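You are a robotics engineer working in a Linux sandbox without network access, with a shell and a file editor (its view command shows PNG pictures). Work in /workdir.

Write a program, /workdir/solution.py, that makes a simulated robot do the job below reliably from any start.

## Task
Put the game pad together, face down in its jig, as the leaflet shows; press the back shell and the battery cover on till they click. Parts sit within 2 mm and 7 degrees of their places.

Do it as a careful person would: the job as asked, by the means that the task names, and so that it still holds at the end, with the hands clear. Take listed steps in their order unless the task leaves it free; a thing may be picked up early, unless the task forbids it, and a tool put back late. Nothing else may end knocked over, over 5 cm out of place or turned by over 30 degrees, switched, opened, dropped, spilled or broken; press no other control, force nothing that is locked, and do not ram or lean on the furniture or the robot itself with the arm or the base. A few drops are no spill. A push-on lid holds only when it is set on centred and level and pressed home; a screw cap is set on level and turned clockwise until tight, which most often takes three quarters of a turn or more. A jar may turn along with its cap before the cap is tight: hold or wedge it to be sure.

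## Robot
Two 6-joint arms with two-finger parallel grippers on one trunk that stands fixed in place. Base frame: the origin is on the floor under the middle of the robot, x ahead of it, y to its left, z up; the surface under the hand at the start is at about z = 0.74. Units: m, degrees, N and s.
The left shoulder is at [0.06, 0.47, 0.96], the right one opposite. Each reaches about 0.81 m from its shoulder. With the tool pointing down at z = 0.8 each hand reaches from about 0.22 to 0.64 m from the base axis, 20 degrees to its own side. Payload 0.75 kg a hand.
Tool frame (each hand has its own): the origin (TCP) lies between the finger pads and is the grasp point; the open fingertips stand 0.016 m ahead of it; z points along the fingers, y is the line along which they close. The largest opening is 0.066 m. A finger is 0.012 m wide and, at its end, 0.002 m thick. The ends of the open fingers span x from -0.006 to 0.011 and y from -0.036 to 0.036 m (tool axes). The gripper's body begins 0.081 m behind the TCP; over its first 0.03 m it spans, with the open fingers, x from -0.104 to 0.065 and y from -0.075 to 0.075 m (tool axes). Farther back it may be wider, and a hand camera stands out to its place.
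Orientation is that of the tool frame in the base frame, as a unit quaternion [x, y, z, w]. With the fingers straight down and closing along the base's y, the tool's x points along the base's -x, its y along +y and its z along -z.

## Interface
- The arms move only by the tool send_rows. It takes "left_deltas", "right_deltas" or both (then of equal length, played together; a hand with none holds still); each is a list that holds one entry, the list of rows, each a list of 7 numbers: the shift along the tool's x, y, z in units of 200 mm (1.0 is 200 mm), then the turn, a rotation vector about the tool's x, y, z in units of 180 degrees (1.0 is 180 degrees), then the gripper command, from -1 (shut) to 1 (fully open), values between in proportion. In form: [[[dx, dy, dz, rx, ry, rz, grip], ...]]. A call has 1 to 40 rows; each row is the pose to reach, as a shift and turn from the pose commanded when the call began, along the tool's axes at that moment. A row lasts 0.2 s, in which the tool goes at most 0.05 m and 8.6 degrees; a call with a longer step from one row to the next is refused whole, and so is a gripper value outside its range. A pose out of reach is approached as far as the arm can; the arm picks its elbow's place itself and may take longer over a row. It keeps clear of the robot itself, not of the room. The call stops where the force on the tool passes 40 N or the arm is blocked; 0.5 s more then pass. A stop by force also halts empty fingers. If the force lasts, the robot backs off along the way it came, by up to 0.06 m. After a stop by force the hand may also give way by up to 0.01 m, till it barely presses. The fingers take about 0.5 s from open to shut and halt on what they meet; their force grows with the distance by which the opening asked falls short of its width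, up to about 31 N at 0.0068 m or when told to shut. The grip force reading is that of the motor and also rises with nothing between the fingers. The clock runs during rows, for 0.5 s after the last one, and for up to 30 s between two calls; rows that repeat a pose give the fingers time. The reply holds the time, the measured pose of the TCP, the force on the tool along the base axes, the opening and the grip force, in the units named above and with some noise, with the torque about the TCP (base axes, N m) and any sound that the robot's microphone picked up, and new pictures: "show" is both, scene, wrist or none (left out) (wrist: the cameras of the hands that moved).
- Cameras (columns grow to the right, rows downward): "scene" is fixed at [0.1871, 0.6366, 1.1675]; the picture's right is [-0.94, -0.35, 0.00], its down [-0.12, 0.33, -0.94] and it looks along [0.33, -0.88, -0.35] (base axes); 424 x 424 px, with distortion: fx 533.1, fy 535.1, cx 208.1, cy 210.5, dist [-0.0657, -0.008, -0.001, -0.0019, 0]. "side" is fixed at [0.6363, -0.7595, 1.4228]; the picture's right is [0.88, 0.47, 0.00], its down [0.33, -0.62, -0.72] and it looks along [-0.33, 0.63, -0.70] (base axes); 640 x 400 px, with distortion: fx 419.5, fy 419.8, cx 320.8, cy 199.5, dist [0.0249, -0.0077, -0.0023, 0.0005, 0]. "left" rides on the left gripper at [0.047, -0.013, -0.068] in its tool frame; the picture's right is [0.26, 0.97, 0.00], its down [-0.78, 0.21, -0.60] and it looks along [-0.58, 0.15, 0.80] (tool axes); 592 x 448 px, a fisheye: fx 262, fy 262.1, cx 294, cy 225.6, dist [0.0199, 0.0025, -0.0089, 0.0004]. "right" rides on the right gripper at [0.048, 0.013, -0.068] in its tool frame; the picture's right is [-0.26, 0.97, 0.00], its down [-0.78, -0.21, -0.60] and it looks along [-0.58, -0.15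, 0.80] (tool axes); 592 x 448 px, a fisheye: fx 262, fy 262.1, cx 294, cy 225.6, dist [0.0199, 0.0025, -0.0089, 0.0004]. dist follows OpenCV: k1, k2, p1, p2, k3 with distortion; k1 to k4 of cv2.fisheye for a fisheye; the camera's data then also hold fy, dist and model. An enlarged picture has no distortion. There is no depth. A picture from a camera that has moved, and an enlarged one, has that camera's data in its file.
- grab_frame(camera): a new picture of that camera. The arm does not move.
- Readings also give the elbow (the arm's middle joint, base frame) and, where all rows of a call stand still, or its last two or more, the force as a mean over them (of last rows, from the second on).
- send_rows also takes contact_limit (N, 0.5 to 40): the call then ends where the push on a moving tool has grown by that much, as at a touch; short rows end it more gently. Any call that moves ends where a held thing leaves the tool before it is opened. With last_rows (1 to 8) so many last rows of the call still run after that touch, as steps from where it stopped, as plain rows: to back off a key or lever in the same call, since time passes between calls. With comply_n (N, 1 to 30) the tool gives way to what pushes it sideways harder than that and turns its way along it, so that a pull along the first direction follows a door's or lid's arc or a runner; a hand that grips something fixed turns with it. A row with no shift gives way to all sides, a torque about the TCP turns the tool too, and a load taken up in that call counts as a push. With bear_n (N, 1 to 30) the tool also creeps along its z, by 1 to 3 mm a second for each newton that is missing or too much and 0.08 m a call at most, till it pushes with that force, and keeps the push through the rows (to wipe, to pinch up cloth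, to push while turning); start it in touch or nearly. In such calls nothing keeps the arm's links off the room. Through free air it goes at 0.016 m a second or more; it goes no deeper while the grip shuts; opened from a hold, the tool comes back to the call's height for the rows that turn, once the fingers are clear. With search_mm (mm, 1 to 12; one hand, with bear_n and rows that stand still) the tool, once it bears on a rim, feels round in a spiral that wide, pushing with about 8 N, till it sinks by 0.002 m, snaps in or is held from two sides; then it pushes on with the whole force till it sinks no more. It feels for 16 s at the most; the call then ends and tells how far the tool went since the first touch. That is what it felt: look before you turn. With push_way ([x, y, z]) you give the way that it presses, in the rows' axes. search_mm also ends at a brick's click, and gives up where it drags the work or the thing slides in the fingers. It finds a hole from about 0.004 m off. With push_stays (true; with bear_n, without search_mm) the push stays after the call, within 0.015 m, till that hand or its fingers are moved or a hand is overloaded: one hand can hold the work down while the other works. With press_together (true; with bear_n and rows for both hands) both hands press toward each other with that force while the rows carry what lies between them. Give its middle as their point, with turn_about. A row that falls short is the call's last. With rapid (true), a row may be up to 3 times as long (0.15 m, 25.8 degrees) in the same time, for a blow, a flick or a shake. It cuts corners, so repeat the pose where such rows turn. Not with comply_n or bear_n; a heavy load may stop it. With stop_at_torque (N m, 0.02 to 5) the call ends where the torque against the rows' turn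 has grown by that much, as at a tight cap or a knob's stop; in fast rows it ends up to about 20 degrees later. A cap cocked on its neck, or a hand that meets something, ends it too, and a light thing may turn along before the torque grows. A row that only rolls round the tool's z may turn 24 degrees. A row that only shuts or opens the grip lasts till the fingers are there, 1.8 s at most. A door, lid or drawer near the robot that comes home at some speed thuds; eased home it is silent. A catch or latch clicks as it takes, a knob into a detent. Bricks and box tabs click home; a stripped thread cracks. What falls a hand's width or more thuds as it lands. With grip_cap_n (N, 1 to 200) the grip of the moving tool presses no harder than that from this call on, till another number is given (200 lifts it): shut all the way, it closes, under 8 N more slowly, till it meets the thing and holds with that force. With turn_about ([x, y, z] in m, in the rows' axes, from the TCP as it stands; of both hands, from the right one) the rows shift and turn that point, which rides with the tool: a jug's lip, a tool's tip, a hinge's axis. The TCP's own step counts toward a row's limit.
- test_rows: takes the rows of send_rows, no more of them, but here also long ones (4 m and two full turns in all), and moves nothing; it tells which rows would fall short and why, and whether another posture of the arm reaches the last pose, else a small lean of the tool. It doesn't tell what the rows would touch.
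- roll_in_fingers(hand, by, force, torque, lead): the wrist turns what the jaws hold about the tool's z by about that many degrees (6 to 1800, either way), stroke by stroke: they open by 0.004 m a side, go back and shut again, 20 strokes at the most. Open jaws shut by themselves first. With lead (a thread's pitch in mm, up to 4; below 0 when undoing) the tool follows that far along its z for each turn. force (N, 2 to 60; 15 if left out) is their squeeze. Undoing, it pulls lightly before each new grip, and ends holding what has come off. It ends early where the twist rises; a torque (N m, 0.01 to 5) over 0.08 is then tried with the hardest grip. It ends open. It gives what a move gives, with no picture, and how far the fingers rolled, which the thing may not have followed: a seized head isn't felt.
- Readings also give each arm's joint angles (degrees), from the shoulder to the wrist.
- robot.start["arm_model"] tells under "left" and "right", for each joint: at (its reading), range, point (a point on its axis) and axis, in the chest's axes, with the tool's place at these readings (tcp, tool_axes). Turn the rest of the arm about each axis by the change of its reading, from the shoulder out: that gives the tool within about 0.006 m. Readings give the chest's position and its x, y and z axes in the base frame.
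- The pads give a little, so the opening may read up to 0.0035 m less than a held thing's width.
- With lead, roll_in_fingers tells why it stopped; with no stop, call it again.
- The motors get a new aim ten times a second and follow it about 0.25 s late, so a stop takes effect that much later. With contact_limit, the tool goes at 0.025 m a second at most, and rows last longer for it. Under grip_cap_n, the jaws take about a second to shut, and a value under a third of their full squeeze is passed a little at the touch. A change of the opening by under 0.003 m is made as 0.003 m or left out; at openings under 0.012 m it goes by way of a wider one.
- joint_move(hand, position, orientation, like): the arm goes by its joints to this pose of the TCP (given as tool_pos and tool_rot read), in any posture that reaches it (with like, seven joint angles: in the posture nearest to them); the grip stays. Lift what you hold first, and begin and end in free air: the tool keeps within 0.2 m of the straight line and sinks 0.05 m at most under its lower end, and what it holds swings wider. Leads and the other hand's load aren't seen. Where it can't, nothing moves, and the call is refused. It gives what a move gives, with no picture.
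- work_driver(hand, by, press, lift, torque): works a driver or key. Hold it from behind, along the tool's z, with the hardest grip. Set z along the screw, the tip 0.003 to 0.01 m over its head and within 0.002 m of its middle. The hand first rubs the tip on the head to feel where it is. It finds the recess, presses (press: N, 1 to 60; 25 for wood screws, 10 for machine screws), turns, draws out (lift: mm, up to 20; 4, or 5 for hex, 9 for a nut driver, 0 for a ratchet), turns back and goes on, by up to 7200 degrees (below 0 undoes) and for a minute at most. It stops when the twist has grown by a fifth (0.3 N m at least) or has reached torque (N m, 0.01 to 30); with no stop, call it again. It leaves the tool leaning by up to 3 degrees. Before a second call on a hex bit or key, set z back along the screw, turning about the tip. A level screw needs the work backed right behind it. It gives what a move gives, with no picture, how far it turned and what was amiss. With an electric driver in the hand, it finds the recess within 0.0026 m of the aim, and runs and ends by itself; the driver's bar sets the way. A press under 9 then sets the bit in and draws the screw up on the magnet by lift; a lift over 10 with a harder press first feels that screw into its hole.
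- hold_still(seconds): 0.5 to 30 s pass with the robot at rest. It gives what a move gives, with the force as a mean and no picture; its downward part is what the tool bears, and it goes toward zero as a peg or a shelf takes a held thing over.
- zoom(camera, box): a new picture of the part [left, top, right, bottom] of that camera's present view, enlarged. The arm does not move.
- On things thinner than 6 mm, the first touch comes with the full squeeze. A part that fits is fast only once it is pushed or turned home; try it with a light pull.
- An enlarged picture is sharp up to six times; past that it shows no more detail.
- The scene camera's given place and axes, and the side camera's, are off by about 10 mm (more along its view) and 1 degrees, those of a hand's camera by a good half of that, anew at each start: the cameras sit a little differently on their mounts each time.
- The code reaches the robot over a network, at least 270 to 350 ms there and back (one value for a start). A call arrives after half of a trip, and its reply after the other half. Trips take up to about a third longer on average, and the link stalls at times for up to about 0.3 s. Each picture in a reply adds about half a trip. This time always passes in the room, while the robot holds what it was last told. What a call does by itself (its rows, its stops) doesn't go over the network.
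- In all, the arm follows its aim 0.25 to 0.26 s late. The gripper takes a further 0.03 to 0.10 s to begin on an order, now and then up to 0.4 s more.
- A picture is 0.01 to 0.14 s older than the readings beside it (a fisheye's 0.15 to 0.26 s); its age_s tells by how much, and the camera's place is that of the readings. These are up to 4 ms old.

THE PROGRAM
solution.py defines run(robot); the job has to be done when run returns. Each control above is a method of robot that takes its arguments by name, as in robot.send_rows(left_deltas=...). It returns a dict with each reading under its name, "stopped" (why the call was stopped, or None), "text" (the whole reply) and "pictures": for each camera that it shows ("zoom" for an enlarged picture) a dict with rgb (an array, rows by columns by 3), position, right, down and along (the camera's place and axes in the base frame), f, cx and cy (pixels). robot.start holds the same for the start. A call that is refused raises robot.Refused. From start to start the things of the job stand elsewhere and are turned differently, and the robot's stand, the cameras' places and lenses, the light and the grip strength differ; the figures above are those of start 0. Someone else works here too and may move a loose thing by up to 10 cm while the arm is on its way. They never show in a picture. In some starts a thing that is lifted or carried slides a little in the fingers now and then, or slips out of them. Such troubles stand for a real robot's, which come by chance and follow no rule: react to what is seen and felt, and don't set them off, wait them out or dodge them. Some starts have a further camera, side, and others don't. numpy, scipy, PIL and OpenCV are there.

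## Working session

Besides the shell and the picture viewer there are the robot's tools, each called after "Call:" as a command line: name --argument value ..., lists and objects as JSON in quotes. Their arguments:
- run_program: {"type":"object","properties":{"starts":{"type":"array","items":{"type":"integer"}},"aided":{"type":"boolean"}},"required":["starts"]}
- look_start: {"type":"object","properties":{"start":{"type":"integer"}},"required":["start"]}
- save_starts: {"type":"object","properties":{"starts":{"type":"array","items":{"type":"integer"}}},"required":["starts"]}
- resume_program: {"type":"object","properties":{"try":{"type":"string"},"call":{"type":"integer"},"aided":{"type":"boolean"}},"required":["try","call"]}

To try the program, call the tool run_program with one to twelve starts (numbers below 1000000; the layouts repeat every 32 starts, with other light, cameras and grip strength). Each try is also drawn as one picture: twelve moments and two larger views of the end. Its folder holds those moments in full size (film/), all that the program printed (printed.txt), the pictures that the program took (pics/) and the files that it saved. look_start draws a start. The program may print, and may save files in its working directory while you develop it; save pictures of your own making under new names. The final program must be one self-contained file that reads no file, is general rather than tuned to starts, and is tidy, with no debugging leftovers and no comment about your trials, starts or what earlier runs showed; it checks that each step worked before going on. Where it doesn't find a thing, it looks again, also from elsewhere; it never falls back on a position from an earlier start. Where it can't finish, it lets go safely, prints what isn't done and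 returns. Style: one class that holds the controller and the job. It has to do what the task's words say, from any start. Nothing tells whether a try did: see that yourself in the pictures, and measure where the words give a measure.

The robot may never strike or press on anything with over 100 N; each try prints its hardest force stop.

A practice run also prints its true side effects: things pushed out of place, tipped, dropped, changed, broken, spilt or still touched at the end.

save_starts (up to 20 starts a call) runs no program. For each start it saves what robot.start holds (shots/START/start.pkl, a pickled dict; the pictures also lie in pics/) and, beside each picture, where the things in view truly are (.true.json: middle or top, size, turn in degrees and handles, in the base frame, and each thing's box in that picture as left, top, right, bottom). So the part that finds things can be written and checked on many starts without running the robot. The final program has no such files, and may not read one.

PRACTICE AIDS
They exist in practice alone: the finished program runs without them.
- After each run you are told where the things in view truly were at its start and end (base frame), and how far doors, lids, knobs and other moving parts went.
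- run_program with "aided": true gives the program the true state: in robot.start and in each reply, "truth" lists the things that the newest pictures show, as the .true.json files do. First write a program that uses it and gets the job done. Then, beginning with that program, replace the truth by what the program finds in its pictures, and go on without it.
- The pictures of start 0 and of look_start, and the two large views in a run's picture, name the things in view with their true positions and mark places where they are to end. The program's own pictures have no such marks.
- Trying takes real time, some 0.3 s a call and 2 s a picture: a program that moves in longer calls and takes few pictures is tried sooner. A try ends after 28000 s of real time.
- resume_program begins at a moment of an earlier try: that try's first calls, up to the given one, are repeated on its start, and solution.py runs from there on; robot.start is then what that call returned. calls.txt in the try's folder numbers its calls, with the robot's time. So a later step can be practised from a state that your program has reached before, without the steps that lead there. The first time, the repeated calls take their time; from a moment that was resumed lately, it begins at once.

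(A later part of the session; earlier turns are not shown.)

View /workdir/pics/m1.png

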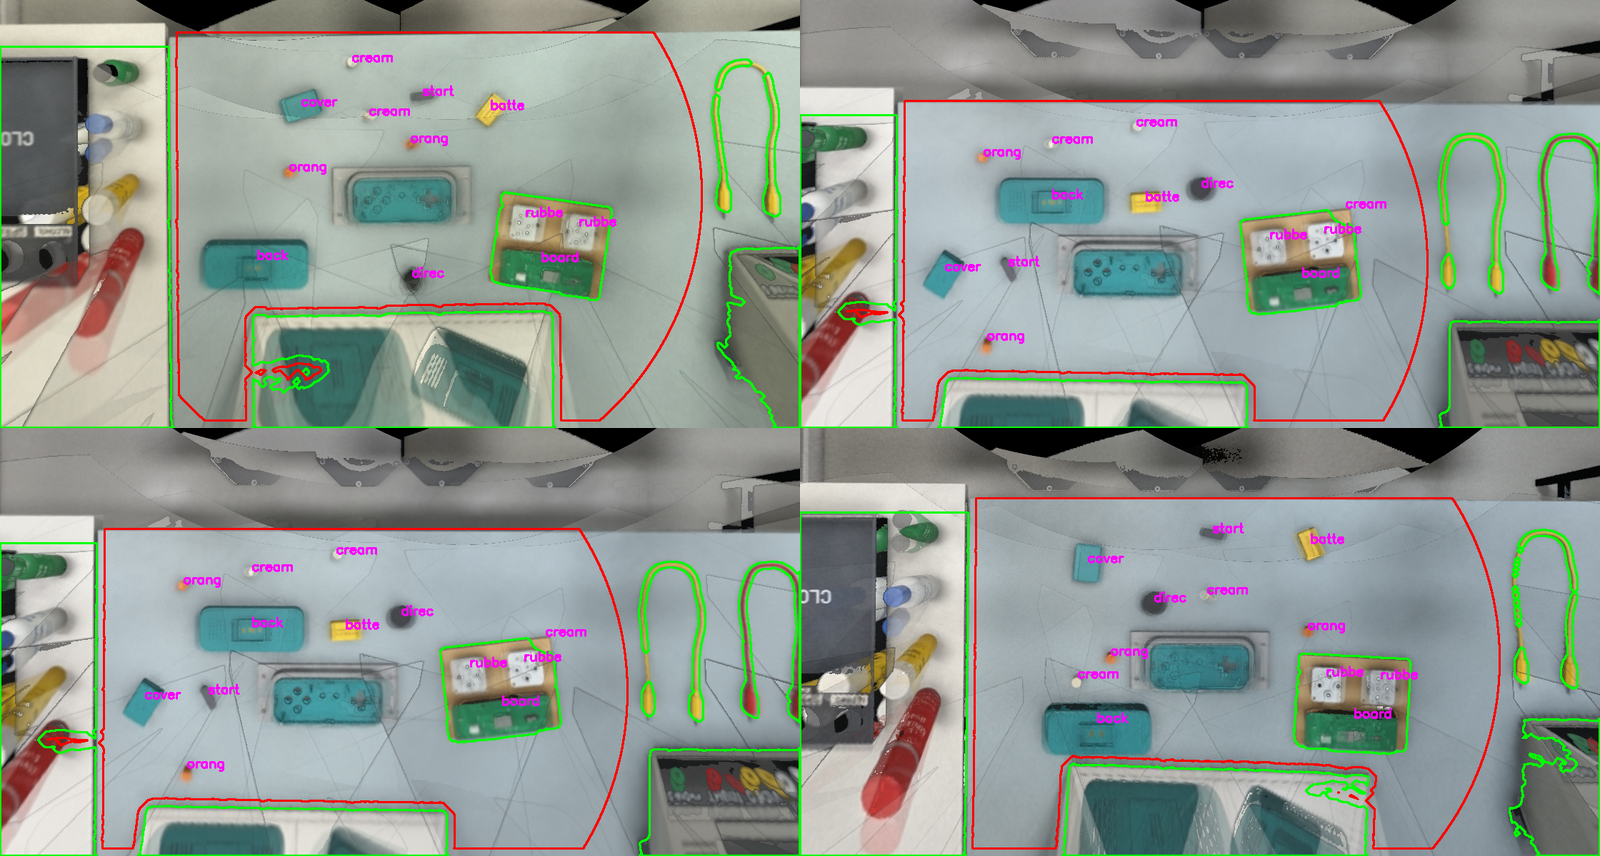

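```bash
cd /workdir && ls && wc -l core.py && cat plain.py sab.py dev.py
```

```text
__pycache__
bundle.py
ck.py
cmpv.py
col.py
core.py
dev.py
ed.py
fm.py
lg.sh
lib0.py
mont.py
old
pics
plain.py
reach.py
reg.py
runs
sab.py
shots
sm.sh
solution.py
st1.py
start0
t1.py
t10.py
t11.py
t11b.py
t2.py
t3.py
t4.py
t5.py
t6.py
t7.py
t8.py
t9.py
tru.py
two.py
1452 core.py
import sys
sys.path.insert(0,'/workdir')
from dev import *
def run(robot):
    full(robot)
import sys
sys.path.insert(0,'/workdir')
from dev import *
def run(robot):
    k=int(abs(robot.start['left_tool_pos'][1])*10000+abs(robot.start['right_tool_pos'][0])*10000)%2
    print('variant',k)
    sabotage([{0:(None,-25,45),1:(None,-25,45),2:(None,-25,45),3:((5,8),None,45),4:((-10,12),-20,45),6:((-10,5),None,45),8:((15,12),None,45),9:((20,15),None,45),10:((35,5),None,55),11:((-30,5),None,60)},
              {0:((10,5),None,45),1:((20,5),-20,45),2:((0,36),None,45),4:(None,-30,60),5:((45,0),None,45),7:((25,-25),None,45),8:((-10,-35),None,45),9:((0,-45),None,45),10:((0,-30),None,55),11:((5,-22),None,60)}][k])
    full(robot)
import sys,pickle,time,os
sys.path.insert(0,'/workdir')
from core import *
import core
np.set_printoptions(linewidth=200,suppress=True,precision=2)
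def overlay(s,view,shape,placed,obstacles,txt=''):
    im=(255*(view.rgb/255.)**.75).astype(np.uint8).copy()
    P,uv,n,ty=s.visible_edges(view,shape,placed,obstacles)
    for u in uv: cv2.circle(im,tuple((u*16).astype(int).tolist()),12,(255,0,0),-1,cv2.LINE_AA,4)
    cv2.putText(im,txt,(4,585),0,.55,(255,0,255),2)
    return im
class Dev(GamePadAssembler):
    def __init__(s,robot):
        s.out=open('log.txt','w'); s.nfit=0; s.fits=[]; s.t=0; os.makedirs('f',exist_ok=True); s.views=[]; s.npic=0
        super().__init__(robot)
    def log(s,*a): print(f'{s.t:6.1f}',*a,file=s.out,flush=True)
    def read(s,arm,reply): s.t=reply['time_s']; s.reply=reply; super().read(arm,reply)
    def photograph(s,arm,points=None):
        v=super().photograph(arm,points); v.n=s.npic; s.npic+=1
        s.views.append(Record(arm=arm.name,q=v.q,opening=v.opening,lens=v.lens,n=v.n)); return v
    def send(s,arm,aims,**o):
        r=super().send(arm,aims,**o)
        if r['stopped']: s.log('STOP',r['stopped'])
        if 'bear_n' in o: s.log('BEAR',o['bear_n'],r[arm.name+'_ft_force'],r.get(arm.name+'_mean force'),s.hand_pose(arm)[:3,3],'aim',arm.aim[:3,3]-s.forward(arm,arm.q)[0][:3,3])
        snd=[l for l in r['text'].split('\n') if not l.startswith(('left','right','chest','time_s','stops so far')) and l.strip()]
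        if snd: s.log('TEXT',snd)
        return r
    def move(s,arm,*w,**k):
        r=super().move(arm,*w,**k); h=s.hand_pose(arm); d=difference(w[-1],h)
        s.log('  mv',arm.name[0],w[-1][:3,3].round(0),'err',h[:3,3]-w[-1][:3,3],np.degrees(d[3:]),'F',r[arm.name+'_ft_force'],'rch',int(s.reach(arm,h)))
        return r
    def fit(s,view,shape,colour,guess,cov,obstacles=(),turns=(0,)):
        r=super().fit(view,shape,colour,guess,cov,obstacles,turns); d=difference(guess,r.pose)
        name=([k for k,v in SHAPES.items() if v is shape]+['fingers'])[0]
        s.log(f'fit{s.nfit} v{view.n}',name,f'm{r.match:.2f} t{r.tone:.2f}','d',d[:3],np.degrees(d[3:]))
        cv2.imwrite(f'f/{s.nfit:03d}.jpg',overlay(s,view,shape,r.pose,obstacles,f'{s.nfit} {name} m{r.match:.2f} t{r.tone:.2f}')[...,::-1])
        s.fits.append(Record(n=view.n,name=name,colour=colour,guess=guess,cov=cov,obstacles=obstacles,turns=turns,r=r,camera=s.camera_pose(view.arm,view.q))); s.nfit+=1
        return r
    def solve_calibration(s):
        super().solve_calibration()
        res=np.array([difference(s.shell.pose,s.camera_pose(a,q)@x) for a,q,x in s.sightings]); res[:,3:]*=57.3
        s.log('cal',s.shell.pose[:3,3],'rms',np.sqrt((res**2).mean(0)))
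    def dump(s):
        st={k:v for k,v in s.robot.start.items()}
        pickle.dump(dict(start=st,arms=s.arms,views=s.views,fits=s.fits,shell=s.shell,parts=s.parts,table=s.table,clutter=s.clutter,mat=s.mat,extra=getattr(s,'extra',None)),open('dump.pkl','wb'))
def restore(run):
    import glob
    D=pickle.load(open(glob.glob(f'/workdir/runs/{run}*/dump.pkl')[0],'rb'))
    s=GamePadAssembler(Record(start=D['start'])); s.arms=D['arms']; s.shell=D['shell']; s.parts=D['parts']; s.table=D['table']; s.clutter=D['clutter']; s.mat=D.get('mat')
    for v in D['views']: v.arm=s.arms[v.arm=='right']; v.rgb=v.lens['rgb'].astype(np.float32)
    return s,Record(**D)
def fmt(p):
    return f'[{p[0,3]:.1f} {p[1,3]:.1f} {p[2,3]:.1f} y{np.degrees(np.arctan2(p[1,0],p[0,0])):.1f} t{np.degrees(np.arccos(min(1,p[2,2]))):.1f}]'
def _plan(s,part,task):
    t=time.time(); p=GamePadAssembler.plan(s,part,task)
    if p is None: s.log('PLAN none',part.kind,fmt(part.pose)); return p
    h=p.grip.hand
    s.log('PLAN',part.kind,fmt(part.pose),p.arm.name,f'c{p.cost:.1f} w{p.grip.width} l{p.grip.level} tilt{180-lean(h):.0f} off',h[:2,3].round(0),'spare '+fmt(p.spare) if p.spare is not None else ''); return p
Dev.plan=_plan
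def _wrap(name,show):
    def f(s,*a,**k):
        r=getattr(GamePadAssembler,name)(s,*a,**k); s.log(name.upper(),*show(s,r,*a)); return r
    setattr(Dev,name,f)
DEG=np.array([1,1,1,57.3,57.3,57.3])
def _held(s,arm,part,margin=5):
    h0=arm.held; r=GamePadAssembler.sight_held(s,arm,part,margin)
    s.log('HELD',r is not None,round(arm.opening,1),'chg',difference(np.eye(4),arm.held@inv(h0))*DEG,fmt(inv(s.shell.pose)@part.pose)); return r
Dev.sight_held=_held
def _creep(s,arm,goal,point,joints,touching=False,stir=0,drift=(0,0)):
    r=GamePadAssembler.creep(s,arm,goal,point,joints,touching,stir,drift); h=s.hand_pose(arm)
    s.log('PROBE' if touching else '  cr',len(joints),apply(h@inv(goal),point)-point,np.degrees(difference(goal,h)[3:]),f'stir{stir} {np.array(drift)}' if stir else ''); return r
Dev.creep=_creep
_wrap('seating',lambda s,r,*a:(False,) if r is None else (True,difference(np.eye(4),r)*DEG))
_wrap('set_grip',lambda s,r,arm,o:(o,'->',arm.opening,s.reply[arm.name+'_grip_force']))
_wrap('insert',lambda s,r,*a:(r is not None,))
_wrap('best_seat',lambda s,r,*a:(None if r is None else fmt(r),))
_wrap('pick_up',lambda s,r,*a:(r,))
_wrap('examine',lambda s,r,p,*t:(r,fmt(p.pose)))
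_wrap('search_pose',lambda s,r,*a:(r.good,fmt(r.pose),round(r.match,2),round(r.support)))
_wrap('unknown_parts',lambda s,r,*a:[p.kind[:8]+str(p.pose[:3,3].round().astype(int))+f'{p.doubt:.1f}' for p in r if p.doubt<3 or len(a[1])==1])
_wrap('lay_down',lambda s,r,*a:())
_wrap('press',lambda s,r,*a:(r.name,a[1]))
class Calls:
    def __init__(s,robot,n=0): s.r=robot; s.n=n; s.start=robot.start; s.Refused=robot.Refused
    def __getattr__(s,k):
        f=getattr(s.r,k)
        def g(**a): s.n+=1; return f(**a)
        return g
STATE=['arms','table','shell','parts','fitted','sightings','clutter','mat','busy']
def checkpoint(s,i):
    pickle.dump(dict(start=s.robot.start,n=s.robot.n,state={k:getattr(s,k) for k in STATE}),open(f'ck{i}.pkl','wb'))
    s.log('=====',i,STEPS[i].kind if i<len(STEPS) else 'end','call',s.robot.n)
def resumed(robot,run,i):
    import glob
    D=pickle.load(open(glob.glob(f'/workdir/runs/{run}*/ck{i}.pkl')[0],'rb'))
    r=Calls(robot,D['n']); r.start=D['start']; s=Dev(r); s.__dict__.update(D['state']); s.t=robot.start['time_s']
    for p in [s.shell,*s.parts,*s.fitted]: p.shape=SHAPES[KINDS[p.kind][0]]
    return s
def full(robot,run=None,first=0,last=12):
    s=resumed(robot,run,first) if run else Dev(Calls(robot))
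    try:
        if not run:
            s.prepare()
            if LEAF: leaflet(s)
        for i in range(first,last):
            checkpoint(s,i); s.install(STEPS[i])
        checkpoint(s,last)
        print('done',s.t)
    except RuntimeError as e: print('FAILED',e,s.t)
    else:
        for a in s.arms: s.withdraw(a)
    finally: s.dump()

LEAF=False
def leaflet(s):
    arm=s.arms[1]; c=s.shell.pose[:3,3]
    s.travel(arm,downward(c+(30,-20,190),0,45),130)
    P=c+np.array([(x,y,z) for y in (-220,180) for x,z in ((185,0),(300,230))])
    v=s.photograph(arm,P); cv2.imwrite('leaf.jpg',v.lens['rgb'][...,::-1])
    P=c+np.array([(x,y,z) for y in (-220,-20) for x,z in ((185,0),(250,130))])
    v=s.photograph(arm,P); cv2.imwrite('leaf2.jpg',v.lens['rgb'][...,::-1])
    P=c+np.array([(x,y,z) for y in (-20,180) for x,z in ((185,0),(250,130))])
    v=s.photograph(arm,P); cv2.imwrite('leaf3.jpg',v.lens['rgb'][...,::-1])

def sabotage(plan):
    """plan: {step index: (share of the way, tilt change, height)}; drops the part once on its way to the seat."""
    done=set()
    def insert(s,arm,part,task):
        i=len(s.fitted)
        if i in plan and i not in done:
            done.add(i); where,tilt,height=plan[i]
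            h=s.hand_pose(arm); seat=s.best_seat(arm,part,task)
            g=s.base_of(task).pose@seat@inv(arm.held)
            if where is not None: h=g.copy(); h[:2,3]=apply(s.shell.pose,np.array([*where,0.]))[:2]
            h[2,3]=s.table+height
            if tilt is not None:
                az,turn=s.bearings(arm,h); h=downward(h[:3,3],np.degrees(az+turn),tilt)
            s.travel(arm,h); arm.grip=min(66,arm.width+12); s.send(arm,[arm.aim]*4); s.set_grip(arm,0); s.log('TEXT dropped',part.kind)
            part.pose=s.hand_pose(arm)@arm.held; part.pose=flat(*part.pose[:3,3],np.degrees(np.arctan2(*part.pose[1::-1,0])))
            return None
        r=GamePadAssembler.insert(s,arm,part,task); s.log('INSERT',r is not None); return r
    Dev.insert=insert
```

```bash
cd /workdir && sed -n 1,420p core.py
```

```text
"""Put the game pad together in its jig.

Lengths are in millimetres. A pose is a 4 x 4 matrix; a part's frame lies in the middle of its
underside, with x along its length and z up. A hand's frame lies between the ends of its
fingers, with the axes of the tool.
"""
from collections import Counter
from contextlib import suppress
from types import SimpleNamespace as Record

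import cv2
import numpy as np
from numpy.linalg import inv, norm
from scipy import ndimage
from scipy.optimize import least_squares
from scipy.spatial import ConvexHull
from scipy.spatial.transform import Rotation


# ---------------------------------------------------------------------------- geometry

def rotation(vector):
    return cv2.Rodrigues(np.array(vector, float))[0]


def pose(position=(0, 0, 0), axes=np.eye(3)):
    matrix = np.eye(4)
    matrix[:3, :3], matrix[:3, 3] = axes, position
    return matrix


def flat(x=0, y=0, z=0, yaw=0):
    """A level pose, turned by yaw degrees."""
    return pose((x, y, z), rotation((0, 0, np.radians(yaw))))


def downward(position, heading, tilt):
    """A hand pose with the fingers leaning from straight down toward the heading."""
    return flat(*position, heading) @ pose(axes=rotation((0, -np.radians(tilt), 0)) @ np.diag([-1.0, 1.0, -1.0]))


def step(change):
    """The pose for a small shift and rotation vector."""
    return pose(change[:3], rotation(change[3:]))


def difference(start, end):
    """The shift and rotation vector from start to end, in the axes of start."""
    relative = inv(start) @ end
    return np.r_[relative[:3, 3], Rotation.from_matrix(relative[:3, :3]).as_rotvec()]


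def apply(matrix, points):
    return points @ matrix[:3, :3].T + matrix[:3, 3]


def spread(x, y, z, tilt, yaw, pitch=None):
    """The covariance of a pose from its standard deviations in millimetres and degrees."""
    return np.diag(np.r_[x, y, z, np.radians([tilt, pitch or tilt, yaw])] ** 2)


def carry_spread(covariance, placed):
    """The covariance of a pose in its own axes, from that of the frame in which it is placed."""
    back = placed[:3, :3].T
    adjoint = np.block([[back, back @ np.cross(placed[:3, 3], np.eye(3))], [np.zeros((3, 3)), back]])
    return adjoint @ covariance @ adjoint.T


def lean(matrix):
    """By how many degrees a pose's z leans from the upright."""
    return np.degrees(np.arccos(np.clip(matrix[..., 2, 2], -1, 1)))


def lowest_tip(hand):
    """The height of the lowest corner of the fingertips."""
    return hand[2, 3] - 5 * abs(hand[2, 0])


def wrap(angle):
    return (angle + np.pi) % (2 * np.pi) - np.pi


def ramp(value, low, high):
    return np.clip((value - low) / (high - low), 0, 1)


def disc(radius):
    return cv2.getStructuringElement(cv2.MORPH_ELLIPSE, (2 * radius + 1,) * 2)


def outline(length, width, radius, z, at=(0, 0), corner_points=9):
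    """The points of a level rectangle with round corners."""
    points = []
    for quarter, signs in enumerate([(1, 1), (-1, 1), (-1, -1), (1, -1)]):
        angles = (quarter + np.linspace(0, 1, corner_points)) * np.pi / 2
        centre = np.multiply(signs, (length / 2 - radius, width / 2 - radius)) + at
        points.append(centre + radius * np.c_[np.cos(angles), np.sin(angles)])
    points = np.vstack(points)
    return np.c_[points, np.full(len(points), z)]


def circle(radius, z, at=(0, 0)):
    return outline(2 * radius, 2 * radius, radius, z, at)


def solid(*outlines, hollow=False):
    """The convex body round some outlines. A hollow one hides nothing."""
    points = np.vstack(outlines)
    planes = np.unique(ConvexHull(points).equations.round(5), axis=0)
    return Record(points=points, planes=planes, hollow=hollow)


def block(length, width, radius, bottom, top, at=(0, 0), bevels=(0, 0), corner_points=9, hollow=False):
    """An upright body, bevelled at the bottom and at the top."""
    levels = [(bevels[0], bottom), (0, bottom + bevels[0]), (0, top - bevels[1]), (bevels[1], top)]
    return solid(*[outline(length - 2 * inset, width - 2 * inset, max(radius - inset, 0.3 * radius), z, at,
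                           corner_points) for inset, z in levels], hollow=hollow)


def peg(radius, bottom, top, at=(0, 0), bevels=(0, 0)):
    return block(2 * radius, 2 * radius, radius, bottom, top, at, bevels)


def surface(shape, placed):
    """The corner points of a shape at a pose."""
    return apply(placed, np.vstack([body.points for body in shape.solids]))


def postures(shape):
    """The poses in which a shape can rest on level ground, with its middle over the origin; upright first."""
    profile = surface(shape, np.eye(4))[:, 1:]
    hull, poses = ConvexHull(profile), []
    for (y, z, offset), (a, b) in zip(hull.equations, hull.simplices):
        if y > -0.01 and norm(profile[a] - profile[b]) > 5.5:
            axes = rotation((-np.arctan2(y, -z), 0, 0))
            poses.append(pose((0, -axes[1, 2] * shape.size[2] / 2, -offset), axes))
    return sorted(poses, key=lean)


# ---------------------------------------------------------------------------- the parts

PINS = [(-24, -18), (24, -18), (-60, 18), (60, 18)]
CATCHES = [(14, 3, (0, -26)), (14, 3, (0, 26)), (3, 14, (-70, 0)), (3, 14, (70, 0))]
DIAMOND = np.array([(12, 0), (0, 12), (-12, 0), (0, -12)])
CROSS = [(x, y) for a, b in [(1, 0), (0, 1), (-1, 0), (0, -1)]
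         for x, y in np.array([(13.88, -4.88), (13.88, 4.88), (4.88, 4.88)]) @ [(a, b), (-b, a)]]


# Solids give a part's outline. Marks are borders of its colour and creases are other sharp edges.
SHAPES = {
    'front shell': Record(
        size=(146, 58, 19),
        solids=[block(146, 58, 14.1, 14.9, 19, hollow=True)]
        + [solid(circle(1.5, 18.7, at), circle(1.5, 25.5, at), circle(0.6, 28, at)) for at in PINS],
        marks=[circle(5.64, 16, at) for at in DIAMOND + (42, 0)] + [circle(3.87, 16, (x, -6)) for x in (-9, 9)]
        + [np.array([(x - 42, y, 16) for x, y in CROSS])],
        creases=[outline(142, 54, 12.1, 19)]),
    'button': Record(
        size=(13, 13, 11.5), marks=[], creases=[circle(6.57, 11)],
        solids=[peg(6.57, 8.7, 11.5, bevels=(0, 0.5)), peg(5.27, 0, 8.7, bevels=(1.2, 0))]),
    'key': Record(
        size=(31, 31, 11.5), marks=[], creases=[circle(15.55, 10.8)],
        solids=[peg(15.55, 8.5, 11.5, bevels=(0, 0.7))]
        + [block(*sides, 0.1, 0, 8.5, bevels=(0.9, 0), corner_points=2) for sides in [(27.1, 9.1), (9.1, 27.1)]]),
    'strip': Record(
        size=(32, 11, 10.4), marks=[], creases=[outline(31.85, 11, 3, 10.1)],
        solids=[block(31.85, 11, 3, 8, 10.4, bevels=(0.4, 0.3))]
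        + [peg(3.55, 0, 8, (x, 0), bevels=(0.6, 0)) for x in (-9, 9)]),
    'rubber': Record(
        size=(44, 44, 4), solids=[block(43.9, 43.9, 5.1, 0, 2.45)], creases=[outline(43.9, 43.9, 5.1, 2.45)],
        marks=[circle(2.62, 3.25, at) for at in DIAMOND] + [circle(2, 2.45, (x, -x)) for x in (-18, 18)]),
    'board': Record(
        size=(132, 46, 7), solids=[block(132.1, 45.9, 6, 0.9, 1.5)], creases=[],
        marks=[circle(2, 1.5, at) for at in PINS]),
    'back shell': Record(
        size=(146, 58, 18),
        solids=[block(146, 58, 14.1, 0, 13.7, bevels=(0, 0.3)), block(46, 29.9, 2, 13.7, 18, hollow=True)],
        marks=[outline(5.1, 6.1, 0.1, 13.9, (x, 0)) for x in (-6.5, 6.5)],
        creases=[outline(42, 26, 0.3, 18), outline(145.7, 57.7, 14, 13.6)]),
    'battery': Record(
        size=(41, 25, 9), marks=[], creases=[],
        solids=[block(40.75, 24.8, 0.9, 0, 9, bevels=(0.7, 0.7), corner_points=2)]),
    'cover': Record(
        size=(50, 34, 12), marks=[], creases=[outline(46.4, 30.4, 0.5, 0), outline(50.3, 34.3, 2.6, 10.5)],
        solids=[block(50.3, 34.3, 2.6, 0, 11.9, bevels=(0, 0.8))]),
}

# What each kind of part looks like: its shape and its colour.
KINDS = {
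    'front shell': ('front shell', 'teal'), 'direction key': ('key', 'dark'), 'start strip': ('strip', 'dark'),
    'orange button': ('button', 'orange'), 'cream button': ('button', 'cream'), 'rubber': ('rubber', 'white'),
    'board': ('board', 'green'), 'back shell': ('back shell', 'teal'), 'battery': ('battery', 'yellow'),
    'cover': ('cover', 'teal'),
}

TOPPLING = ('direction key', 'start strip', 'orange button', 'cream button', 'cover')

# The jig with the front shell in it, from the outside in, for keeping the fingers clear.
JIG = [outline(193.5, 79.2, 2, 4.8), outline(158.8, 70.8, 18, 14.9), outline(146, 58, 14, 19), outline(142, 54, 12, 16),
       *[outline(length, width, 0.5, 23, at) for length, width, at in CATCHES], *[circle(1.5, 28, at) for at in PINS]]

FLOOR = block(146, 58, 14, 1, 16)

# How each shape may be gripped: the force, the heights of the fingertips in its frame (the first is
# preferred) and the grips, each as the hand's heading, the width between the fingers and a shift along the heading.
ALL_ROUND = range(0, 360, 15)
GRIPS = {
    'button': (24, (7.5, 8.7), [(heading, 13, 0) for heading in ALL_ROUND]),
    'key': (24, (7.3, 8.5), [(heading, 31, 0) for heading in ALL_ROUND]),
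    'strip': (24, (6.5, 8), [(heading, 32, shift) for heading in (90, 270) for shift in (0, 2.5)] + [(0, 11, 0), (180, 11, 0)]),
    'rubber': (12, (-2, 0), [(heading, 44, shift) for heading in (0, 90, 180, 270) for shift in (0, -8)]),
    'board': (16, (-2, 0), [(heading, 46, shift) for heading in (0, 180) for shift in (18, -18, -35)]),
    'back shell': (16, (6,), [(heading, 58, shift) for heading in (0, 180) for shift in (0, -15, -30)]),
    'battery': (16, (4.5,), [(0, 25, 0), (90, 41, 0), (180, 25, 0), (270, 41, 0)]),
    'cover': (12, (5,), [(0, 34, 0), (90, 50, 0), (180, 34, 0), (270, 50, 0)]),
}

# Where each shape may be pressed on.
PRESS_SPOTS = {
    'button': [(x, y, 11.5) for x, y in DIAMOND / 4], 'key': [(x, y, 11.5) for x, y in DIAMOND / 2],
    'strip': [(-7, 0, 10.4), (7, 0, 10.4)],
    'rubber': [(-10, 10, 2.5), (10, -10, 2.5)], 'board': [(-48, -4, 1.5), (48, -4, 1.5)],
    'back shell': [(0, 0, 13.9), (-50, 0, 13.7), (50, 0, 13.7)], 'battery': [(-10, 0, 9), (10, 0, 9)],
    'cover': [(0, 0, 11.9), (-14, 0, 11.9), (14, 0, 11.9)],
}

# The leaflet's steps: the part, what it goes onto, its seat there, the turns at which it fits,
# how far above the seat it begins to engage and whether it has to click.
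STEPS = [Record(kind=kind, base=base, seat=seat, turns=turns, entry=entry, clicks=clicks)
         for kind, base, seat, turns, entry, clicks in [
    ('direction key', 'front shell', flat(-42, 0, 7.5), (0, 90, 180, 270), 8.5, False),
    ('start strip', 'front shell', flat(0, -6, 8), (0, 180), 8, False),
    ('orange button', 'front shell', flat(30, 0, 7.4), ALL_ROUND, 8.6, False),
    ('orange button', 'front shell', flat(42, -12, 7.4), ALL_ROUND, 8.6, False),
    ('cream button', 'front shell', flat(42, 12, 7.4), ALL_ROUND, 8.6, False),
    ('cream button', 'front shell', flat(54, 0, 7.4), ALL_ROUND, 8.6, False),
    ('rubber', 'front shell', flat(-42, 0, 19), (0, 180), 9, False),
    ('rubber', 'front shell', flat(42, 0, 19), (90, 270), 9, False),
    ('board', 'front shell', flat(0, 0, 23), (0,), 5, False),
    ('back shell', 'front shell', flat(0, 0, 19), (0, 180), 4.5, True),
    ('battery', 'back shell', flat(0, 0, 13.9), (0, 180), 4.1, False),
    ('cover', 'back shell', flat(0, 0, 13.7), (0, 180), 4.5, True),
]]

TABLE_HEIGHT = 740.0
REST_HEIGHT = 13.5
WORK_RADIUS = 420.0                                          # how far from the jig parts are sought and laid
MAP_CORNER, MAP_SIZE = np.array([200, -560]), (600, 1120)    # the top view: 1 mm a cell, rows along x
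JOINTS = [0, 1, 3, 4, 5, 6]                                  # the readings that belong to real joints
SHOULDER, WRIST = 1, [3, 4, 5]
FULL_OPENING = 66.0
VIEW_SHIFTS = [(0, 0), (-55, -35), (35, 55)]                 # for each round of wide pictures
WRIST_TO_TIPS = 216.0
ARM_LENGTH = 606.0
PICK_GAP, RELEASE_GAP = 9.0, 4.0                             # how much wider than a part the fingers open
GOOD_MATCH, FAIR_MATCH = 0.84, 0.7                           # shares of a part's edges that a picture must show
CROSSING = 70.0                                              # at this height a held part clears the game pad
TOPPLED = 35.0                                               # degrees of lean
RELAY_COST = 9.0
MAX_REACH = 585.0                                            # from the shoulder to the wrist


class Unreachable(RuntimeError):
    """The arm cannot take a pose."""


class GamePadAssembler:
    """Controls both arms and does the job."""

    def __init__(self, robot):
        self.robot = robot
        self.arms = [self.describe_arm(name) for name in ('left', 'right')]
        self.busy = self.arms[1]  # the arm that has the middle of the table
        self.table = TABLE_HEIGHT
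        self.shell = None       # the front shell's record, as for a part
        self.parts = []         # the loose ones
        self.fitted = []
        self.sightings = []     # (arm, joint angles, pose of the shell in the camera's frame)
        self.clicked = False    # whether a catch was heard to take since the last part was picked up
        self.mat = None         # which map cells belong to the work area
        self.clutter = None     # how high the things that are no parts may stand, per map cell

    # ------------------------------------------------------------------------ kinematics

    def describe_arm(self, name):
        start = self.robot.start
        model, chest = start['arm_model'][name], np.array(start['chest position'])
        axes = np.array(model['axis'])[JOINTS]
        points = (np.array(model['point'])[JOINTS] + chest) * 1000
        arm = Record(
            name=name, side=1 if name == 'left' else -1, axes=axes / norm(axes, axis=1)[:, None], points=points,
            shoulder=points[1], zero=np.radians(model['at'])[JOINTS], limits=np.radians(model['range'])[JOINTS],
            home=pose((model['tcp'] + chest) * 1000, Rotation.from_matrix(np.transpose(model['tool_axes'])).as_matrix()),
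            aim=None, grip=FULL_OPENING, bias=np.zeros(6), slack=np.zeros(6), errors=np.zeros(12), white=None)
        arm.limits[3], arm.limits[4, 0] = (-2, 2), 0    # the wrist never flips over
        self.read(arm, start)
        picture = start['pictures'][name]
        camera = Rotation.from_matrix(np.transpose([picture['right'], picture['down'], picture['along']]))
        arm.mount = inv(self.forward(arm, arm.q)[0]) @ pose(np.multiply(picture['position'], 1000), camera.as_matrix())
        arm.tips = inv(arm.mount) @ flat(3, 0, 16)
        return arm

    @staticmethod
    def forward(arm, q):
        """The tool's pose and Jacobian at the given joint readings."""
        chain, axes, points = np.eye(4), [], []
        for axis, point, angle in zip(arm.axes, arm.points, q - arm.zero):
            axes.append(chain[:3, :3] @ axis)
            points.append(apply(chain, point))
            turn = rotation(axis * angle)
            chain = chain @ pose(point - turn @ point, turn)
        tool = chain @ arm.home
        return tool, np.vstack([np.cross(axes, tool[:3, 3] - points).T, np.transpose(axes)])

    def tool_error(self, arm, q, goal):
        tool, jacobian = self.forward(arm, q)
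        turn = Rotation.from_matrix(goal[:3, :3] @ tool[:3, :3].T).as_rotvec()
        return np.r_[goal[:3, 3] - tool[:3, 3], turn], jacobian

    def inverse(self, arm, goal, q):
        for _ in range(30):
            error, jacobian = self.tool_error(arm, q, goal)
            if norm(error[:3]) < 0.005 and norm(error[3:]) < 2e-5:
                return q
            change = np.linalg.lstsq(jacobian, error, rcond=1e-6)[0]
            q = q + change * min(1, 0.2 / np.abs(change).max())
        raise Unreachable('a pose is out of reach')

    def camera_pose(self, arm, q, errors=None):
        """Where the hand camera truly is, given the errors of the joints' zeros and of its mount."""
        errors = arm.errors if errors is None else errors
        return self.forward(arm, q + errors[:6])[0] @ arm.mount @ step(errors[6:])

    def hand_pose(self, arm):
        return self.camera_pose(arm, arm.q) @ arm.tips

    def joints_for(self, arm, hand, near):
        tool = hand @ inv(arm.mount @ step(arm.errors[6:]) @ arm.tips)
        q = self.inverse(arm, tool, near + arm.errors[:6]) - arm.errors[:6]
        if (q < arm.limits[:, 0]).any() or (q > arm.limits[:, 1]).any():
            raise Unreachable('a pose is beyond the range of a joint')
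        return q

    @staticmethod
    def reach(arm, hands):
        """How far the wrist is from the shoulder at these hand poses."""
        return norm(hands[..., :3, 3] - WRIST_TO_TIPS * hands[..., :3, 2] - arm.shoulder, axis=-1)

    @staticmethod
    def bearings(arm, hands):
        """The direction from the shoulder to the hand, and the hand's heading from that direction."""
        azimuth = np.arctan2(hands[..., 1, 3] - arm.shoulder[1], hands[..., 0, 3] - arm.shoulder[0])
        return azimuth, wrap(np.arctan2(-hands[..., 0, 1], hands[..., 1, 1]) - azimuth)

    def strain(self, arm, hands, leeway=0):
        """How awkward the hand poses are for the arm; infinite where it must not go."""
        reach, turn = self.reach(arm, hands), np.degrees(self.bearings(arm, hands)[1])
        wrist = hands[..., :3, 3] - WRIST_TO_TIPS * hands[..., :3, 2] - arm.shoulder
        out = norm(wrist[..., :2], axis=-1)
        droop = np.arccos(np.clip(reach / ARM_LENGTH, 0, 1)) - np.arctan2(wrist[..., 2], out)
        outward = (wrist[..., :2] * hands[..., :2, 2]).sum(-1) / out
        bend = np.degrees(np.arctan2(-hands[..., 2, 2], outward) - droop)
        cost = ((reach - 520).clip(0) / 20) ** 2 + (turn / 80) ** 2 + ((25 - bend).clip(0) / 10) ** 2
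        return np.where((reach < MAX_REACH + leeway) & (np.abs(turn) < 135 + leeway) & (bend > 10 - leeway / 2) & (bend < 100), cost, np.inf)

    # ------------------------------------------------------------------------ motion

    def read(self, arm, reply):
        """Take the arm's state from a reply. The joint and tool readings together beat their rounding."""
        q = np.radians(reply[f'{arm.name}_joint angles'])[JOINTS]
        tool = pose(np.multiply(reply[f'{arm.name}_tool_pos'], 1000),
                    Rotation.from_quat(reply[f'{arm.name}_tool_rot']).as_matrix())
        error, jacobian = self.tool_error(arm, q, tool)
        weights = 1 / np.repeat([0.1, 7e-4], 3)
        system = np.vstack([jacobian * weights[:, None], np.eye(6) / 5.5e-4])
        arm.q = q + np.linalg.lstsq(system, np.r_[error * weights, np.zeros(6)], rcond=None)[0]
        arm.opening = reply[f'{arm.name}_opening'] * 1000

    def dead_band(self, arm, q):
        """How far each joint sags from its aim, and how far the aim must lead to overcome its friction."""
        lever = norm((self.forward(arm, q)[0][:3, 3] - arm.shoulder)[:2]) / 1000
        sag = np.radians([0, 2.8 * lever, 0.32, 0, 0.07, 0]) + arm.bias
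        return sag, np.radians([0.16, 0.55 + 1.3 * lever, 0.47, 0.1, 0.2, 0.15]) + arm.slack

    def take_aim(self, arm):
        """Command the arm to stay where it is, so that the commanded pose is known."""
        arm.aim = self.forward(arm, arm.q - self.dead_band(arm, arm.q)[0])[0]
        self.read(arm, self.robot.joint_move(hand=arm.name, position=(arm.aim[:3, 3] / 1000).tolist(),
                                             orientation=Rotation.from_matrix(arm.aim[:3, :3]).as_quat().tolist()))

    def send(self, arm, aims, **options):
        """Play the tool poses as rows. Returns the last reply; a stop drops the rows after it."""
        rows = []
        for aim in aims:
            last = rows[-1] if rows else arm.aim
            change = difference(last, aim)
            count = int(max(norm(change[:3]) / 45, norm(change[3:]) / 0.14)) + 1
            rows += [last @ step(change * (i + 1) / count) for i in range(count)]
        for batch in np.array_split(rows, -(-len(rows) // 40)):
            deltas = [[*(difference(arm.aim, row) / np.repeat([200, np.pi], 3)).tolist(),
                       2 * float(arm.grip) / FULL_OPENING - 1] for row in batch]
            reply = self.robot.send_rows(**{f'{arm.name}_deltas': [deltas]}, **options)
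            self.read(arm, reply)
            self.clicked |= any(sound in reply['text'] for sound in ('snap', 'click'))
            arm.aim = batch[-1]
            astray = difference(self.forward(arm, arm.q)[0], arm.aim)
            if reply['stopped'] or norm(astray[:3]) > 60 or norm(astray[3:]) > 0.25:
                self.take_aim(arm)
                break
        return reply

    def line(self, arm, start, end, pace):
        """Hand poses along a straight line, at most pace apart and closer toward its ends."""
        swing = sum(self.bearings(arm, end)) - sum(self.bearings(arm, start))
        tilt = difference(start, pose(axes=rotation((0, 0, -swing))) @ end)[3:]
        shift = end[:3, 3] - start[:3, 3]
        count = int(1.5 * max(norm(shift) / pace, abs(swing) / 0.12, norm(tilt) / 0.09)) + 1
        return np.array([pose(start[:3, 3] + shift * share,
                              rotation((0, 0, swing * share)) @ start[:3, :3] @ rotation(tilt * share))
                         for share in (1 - np.cos(np.linspace(0, np.pi, count + 1)[1:])) / 2])
```

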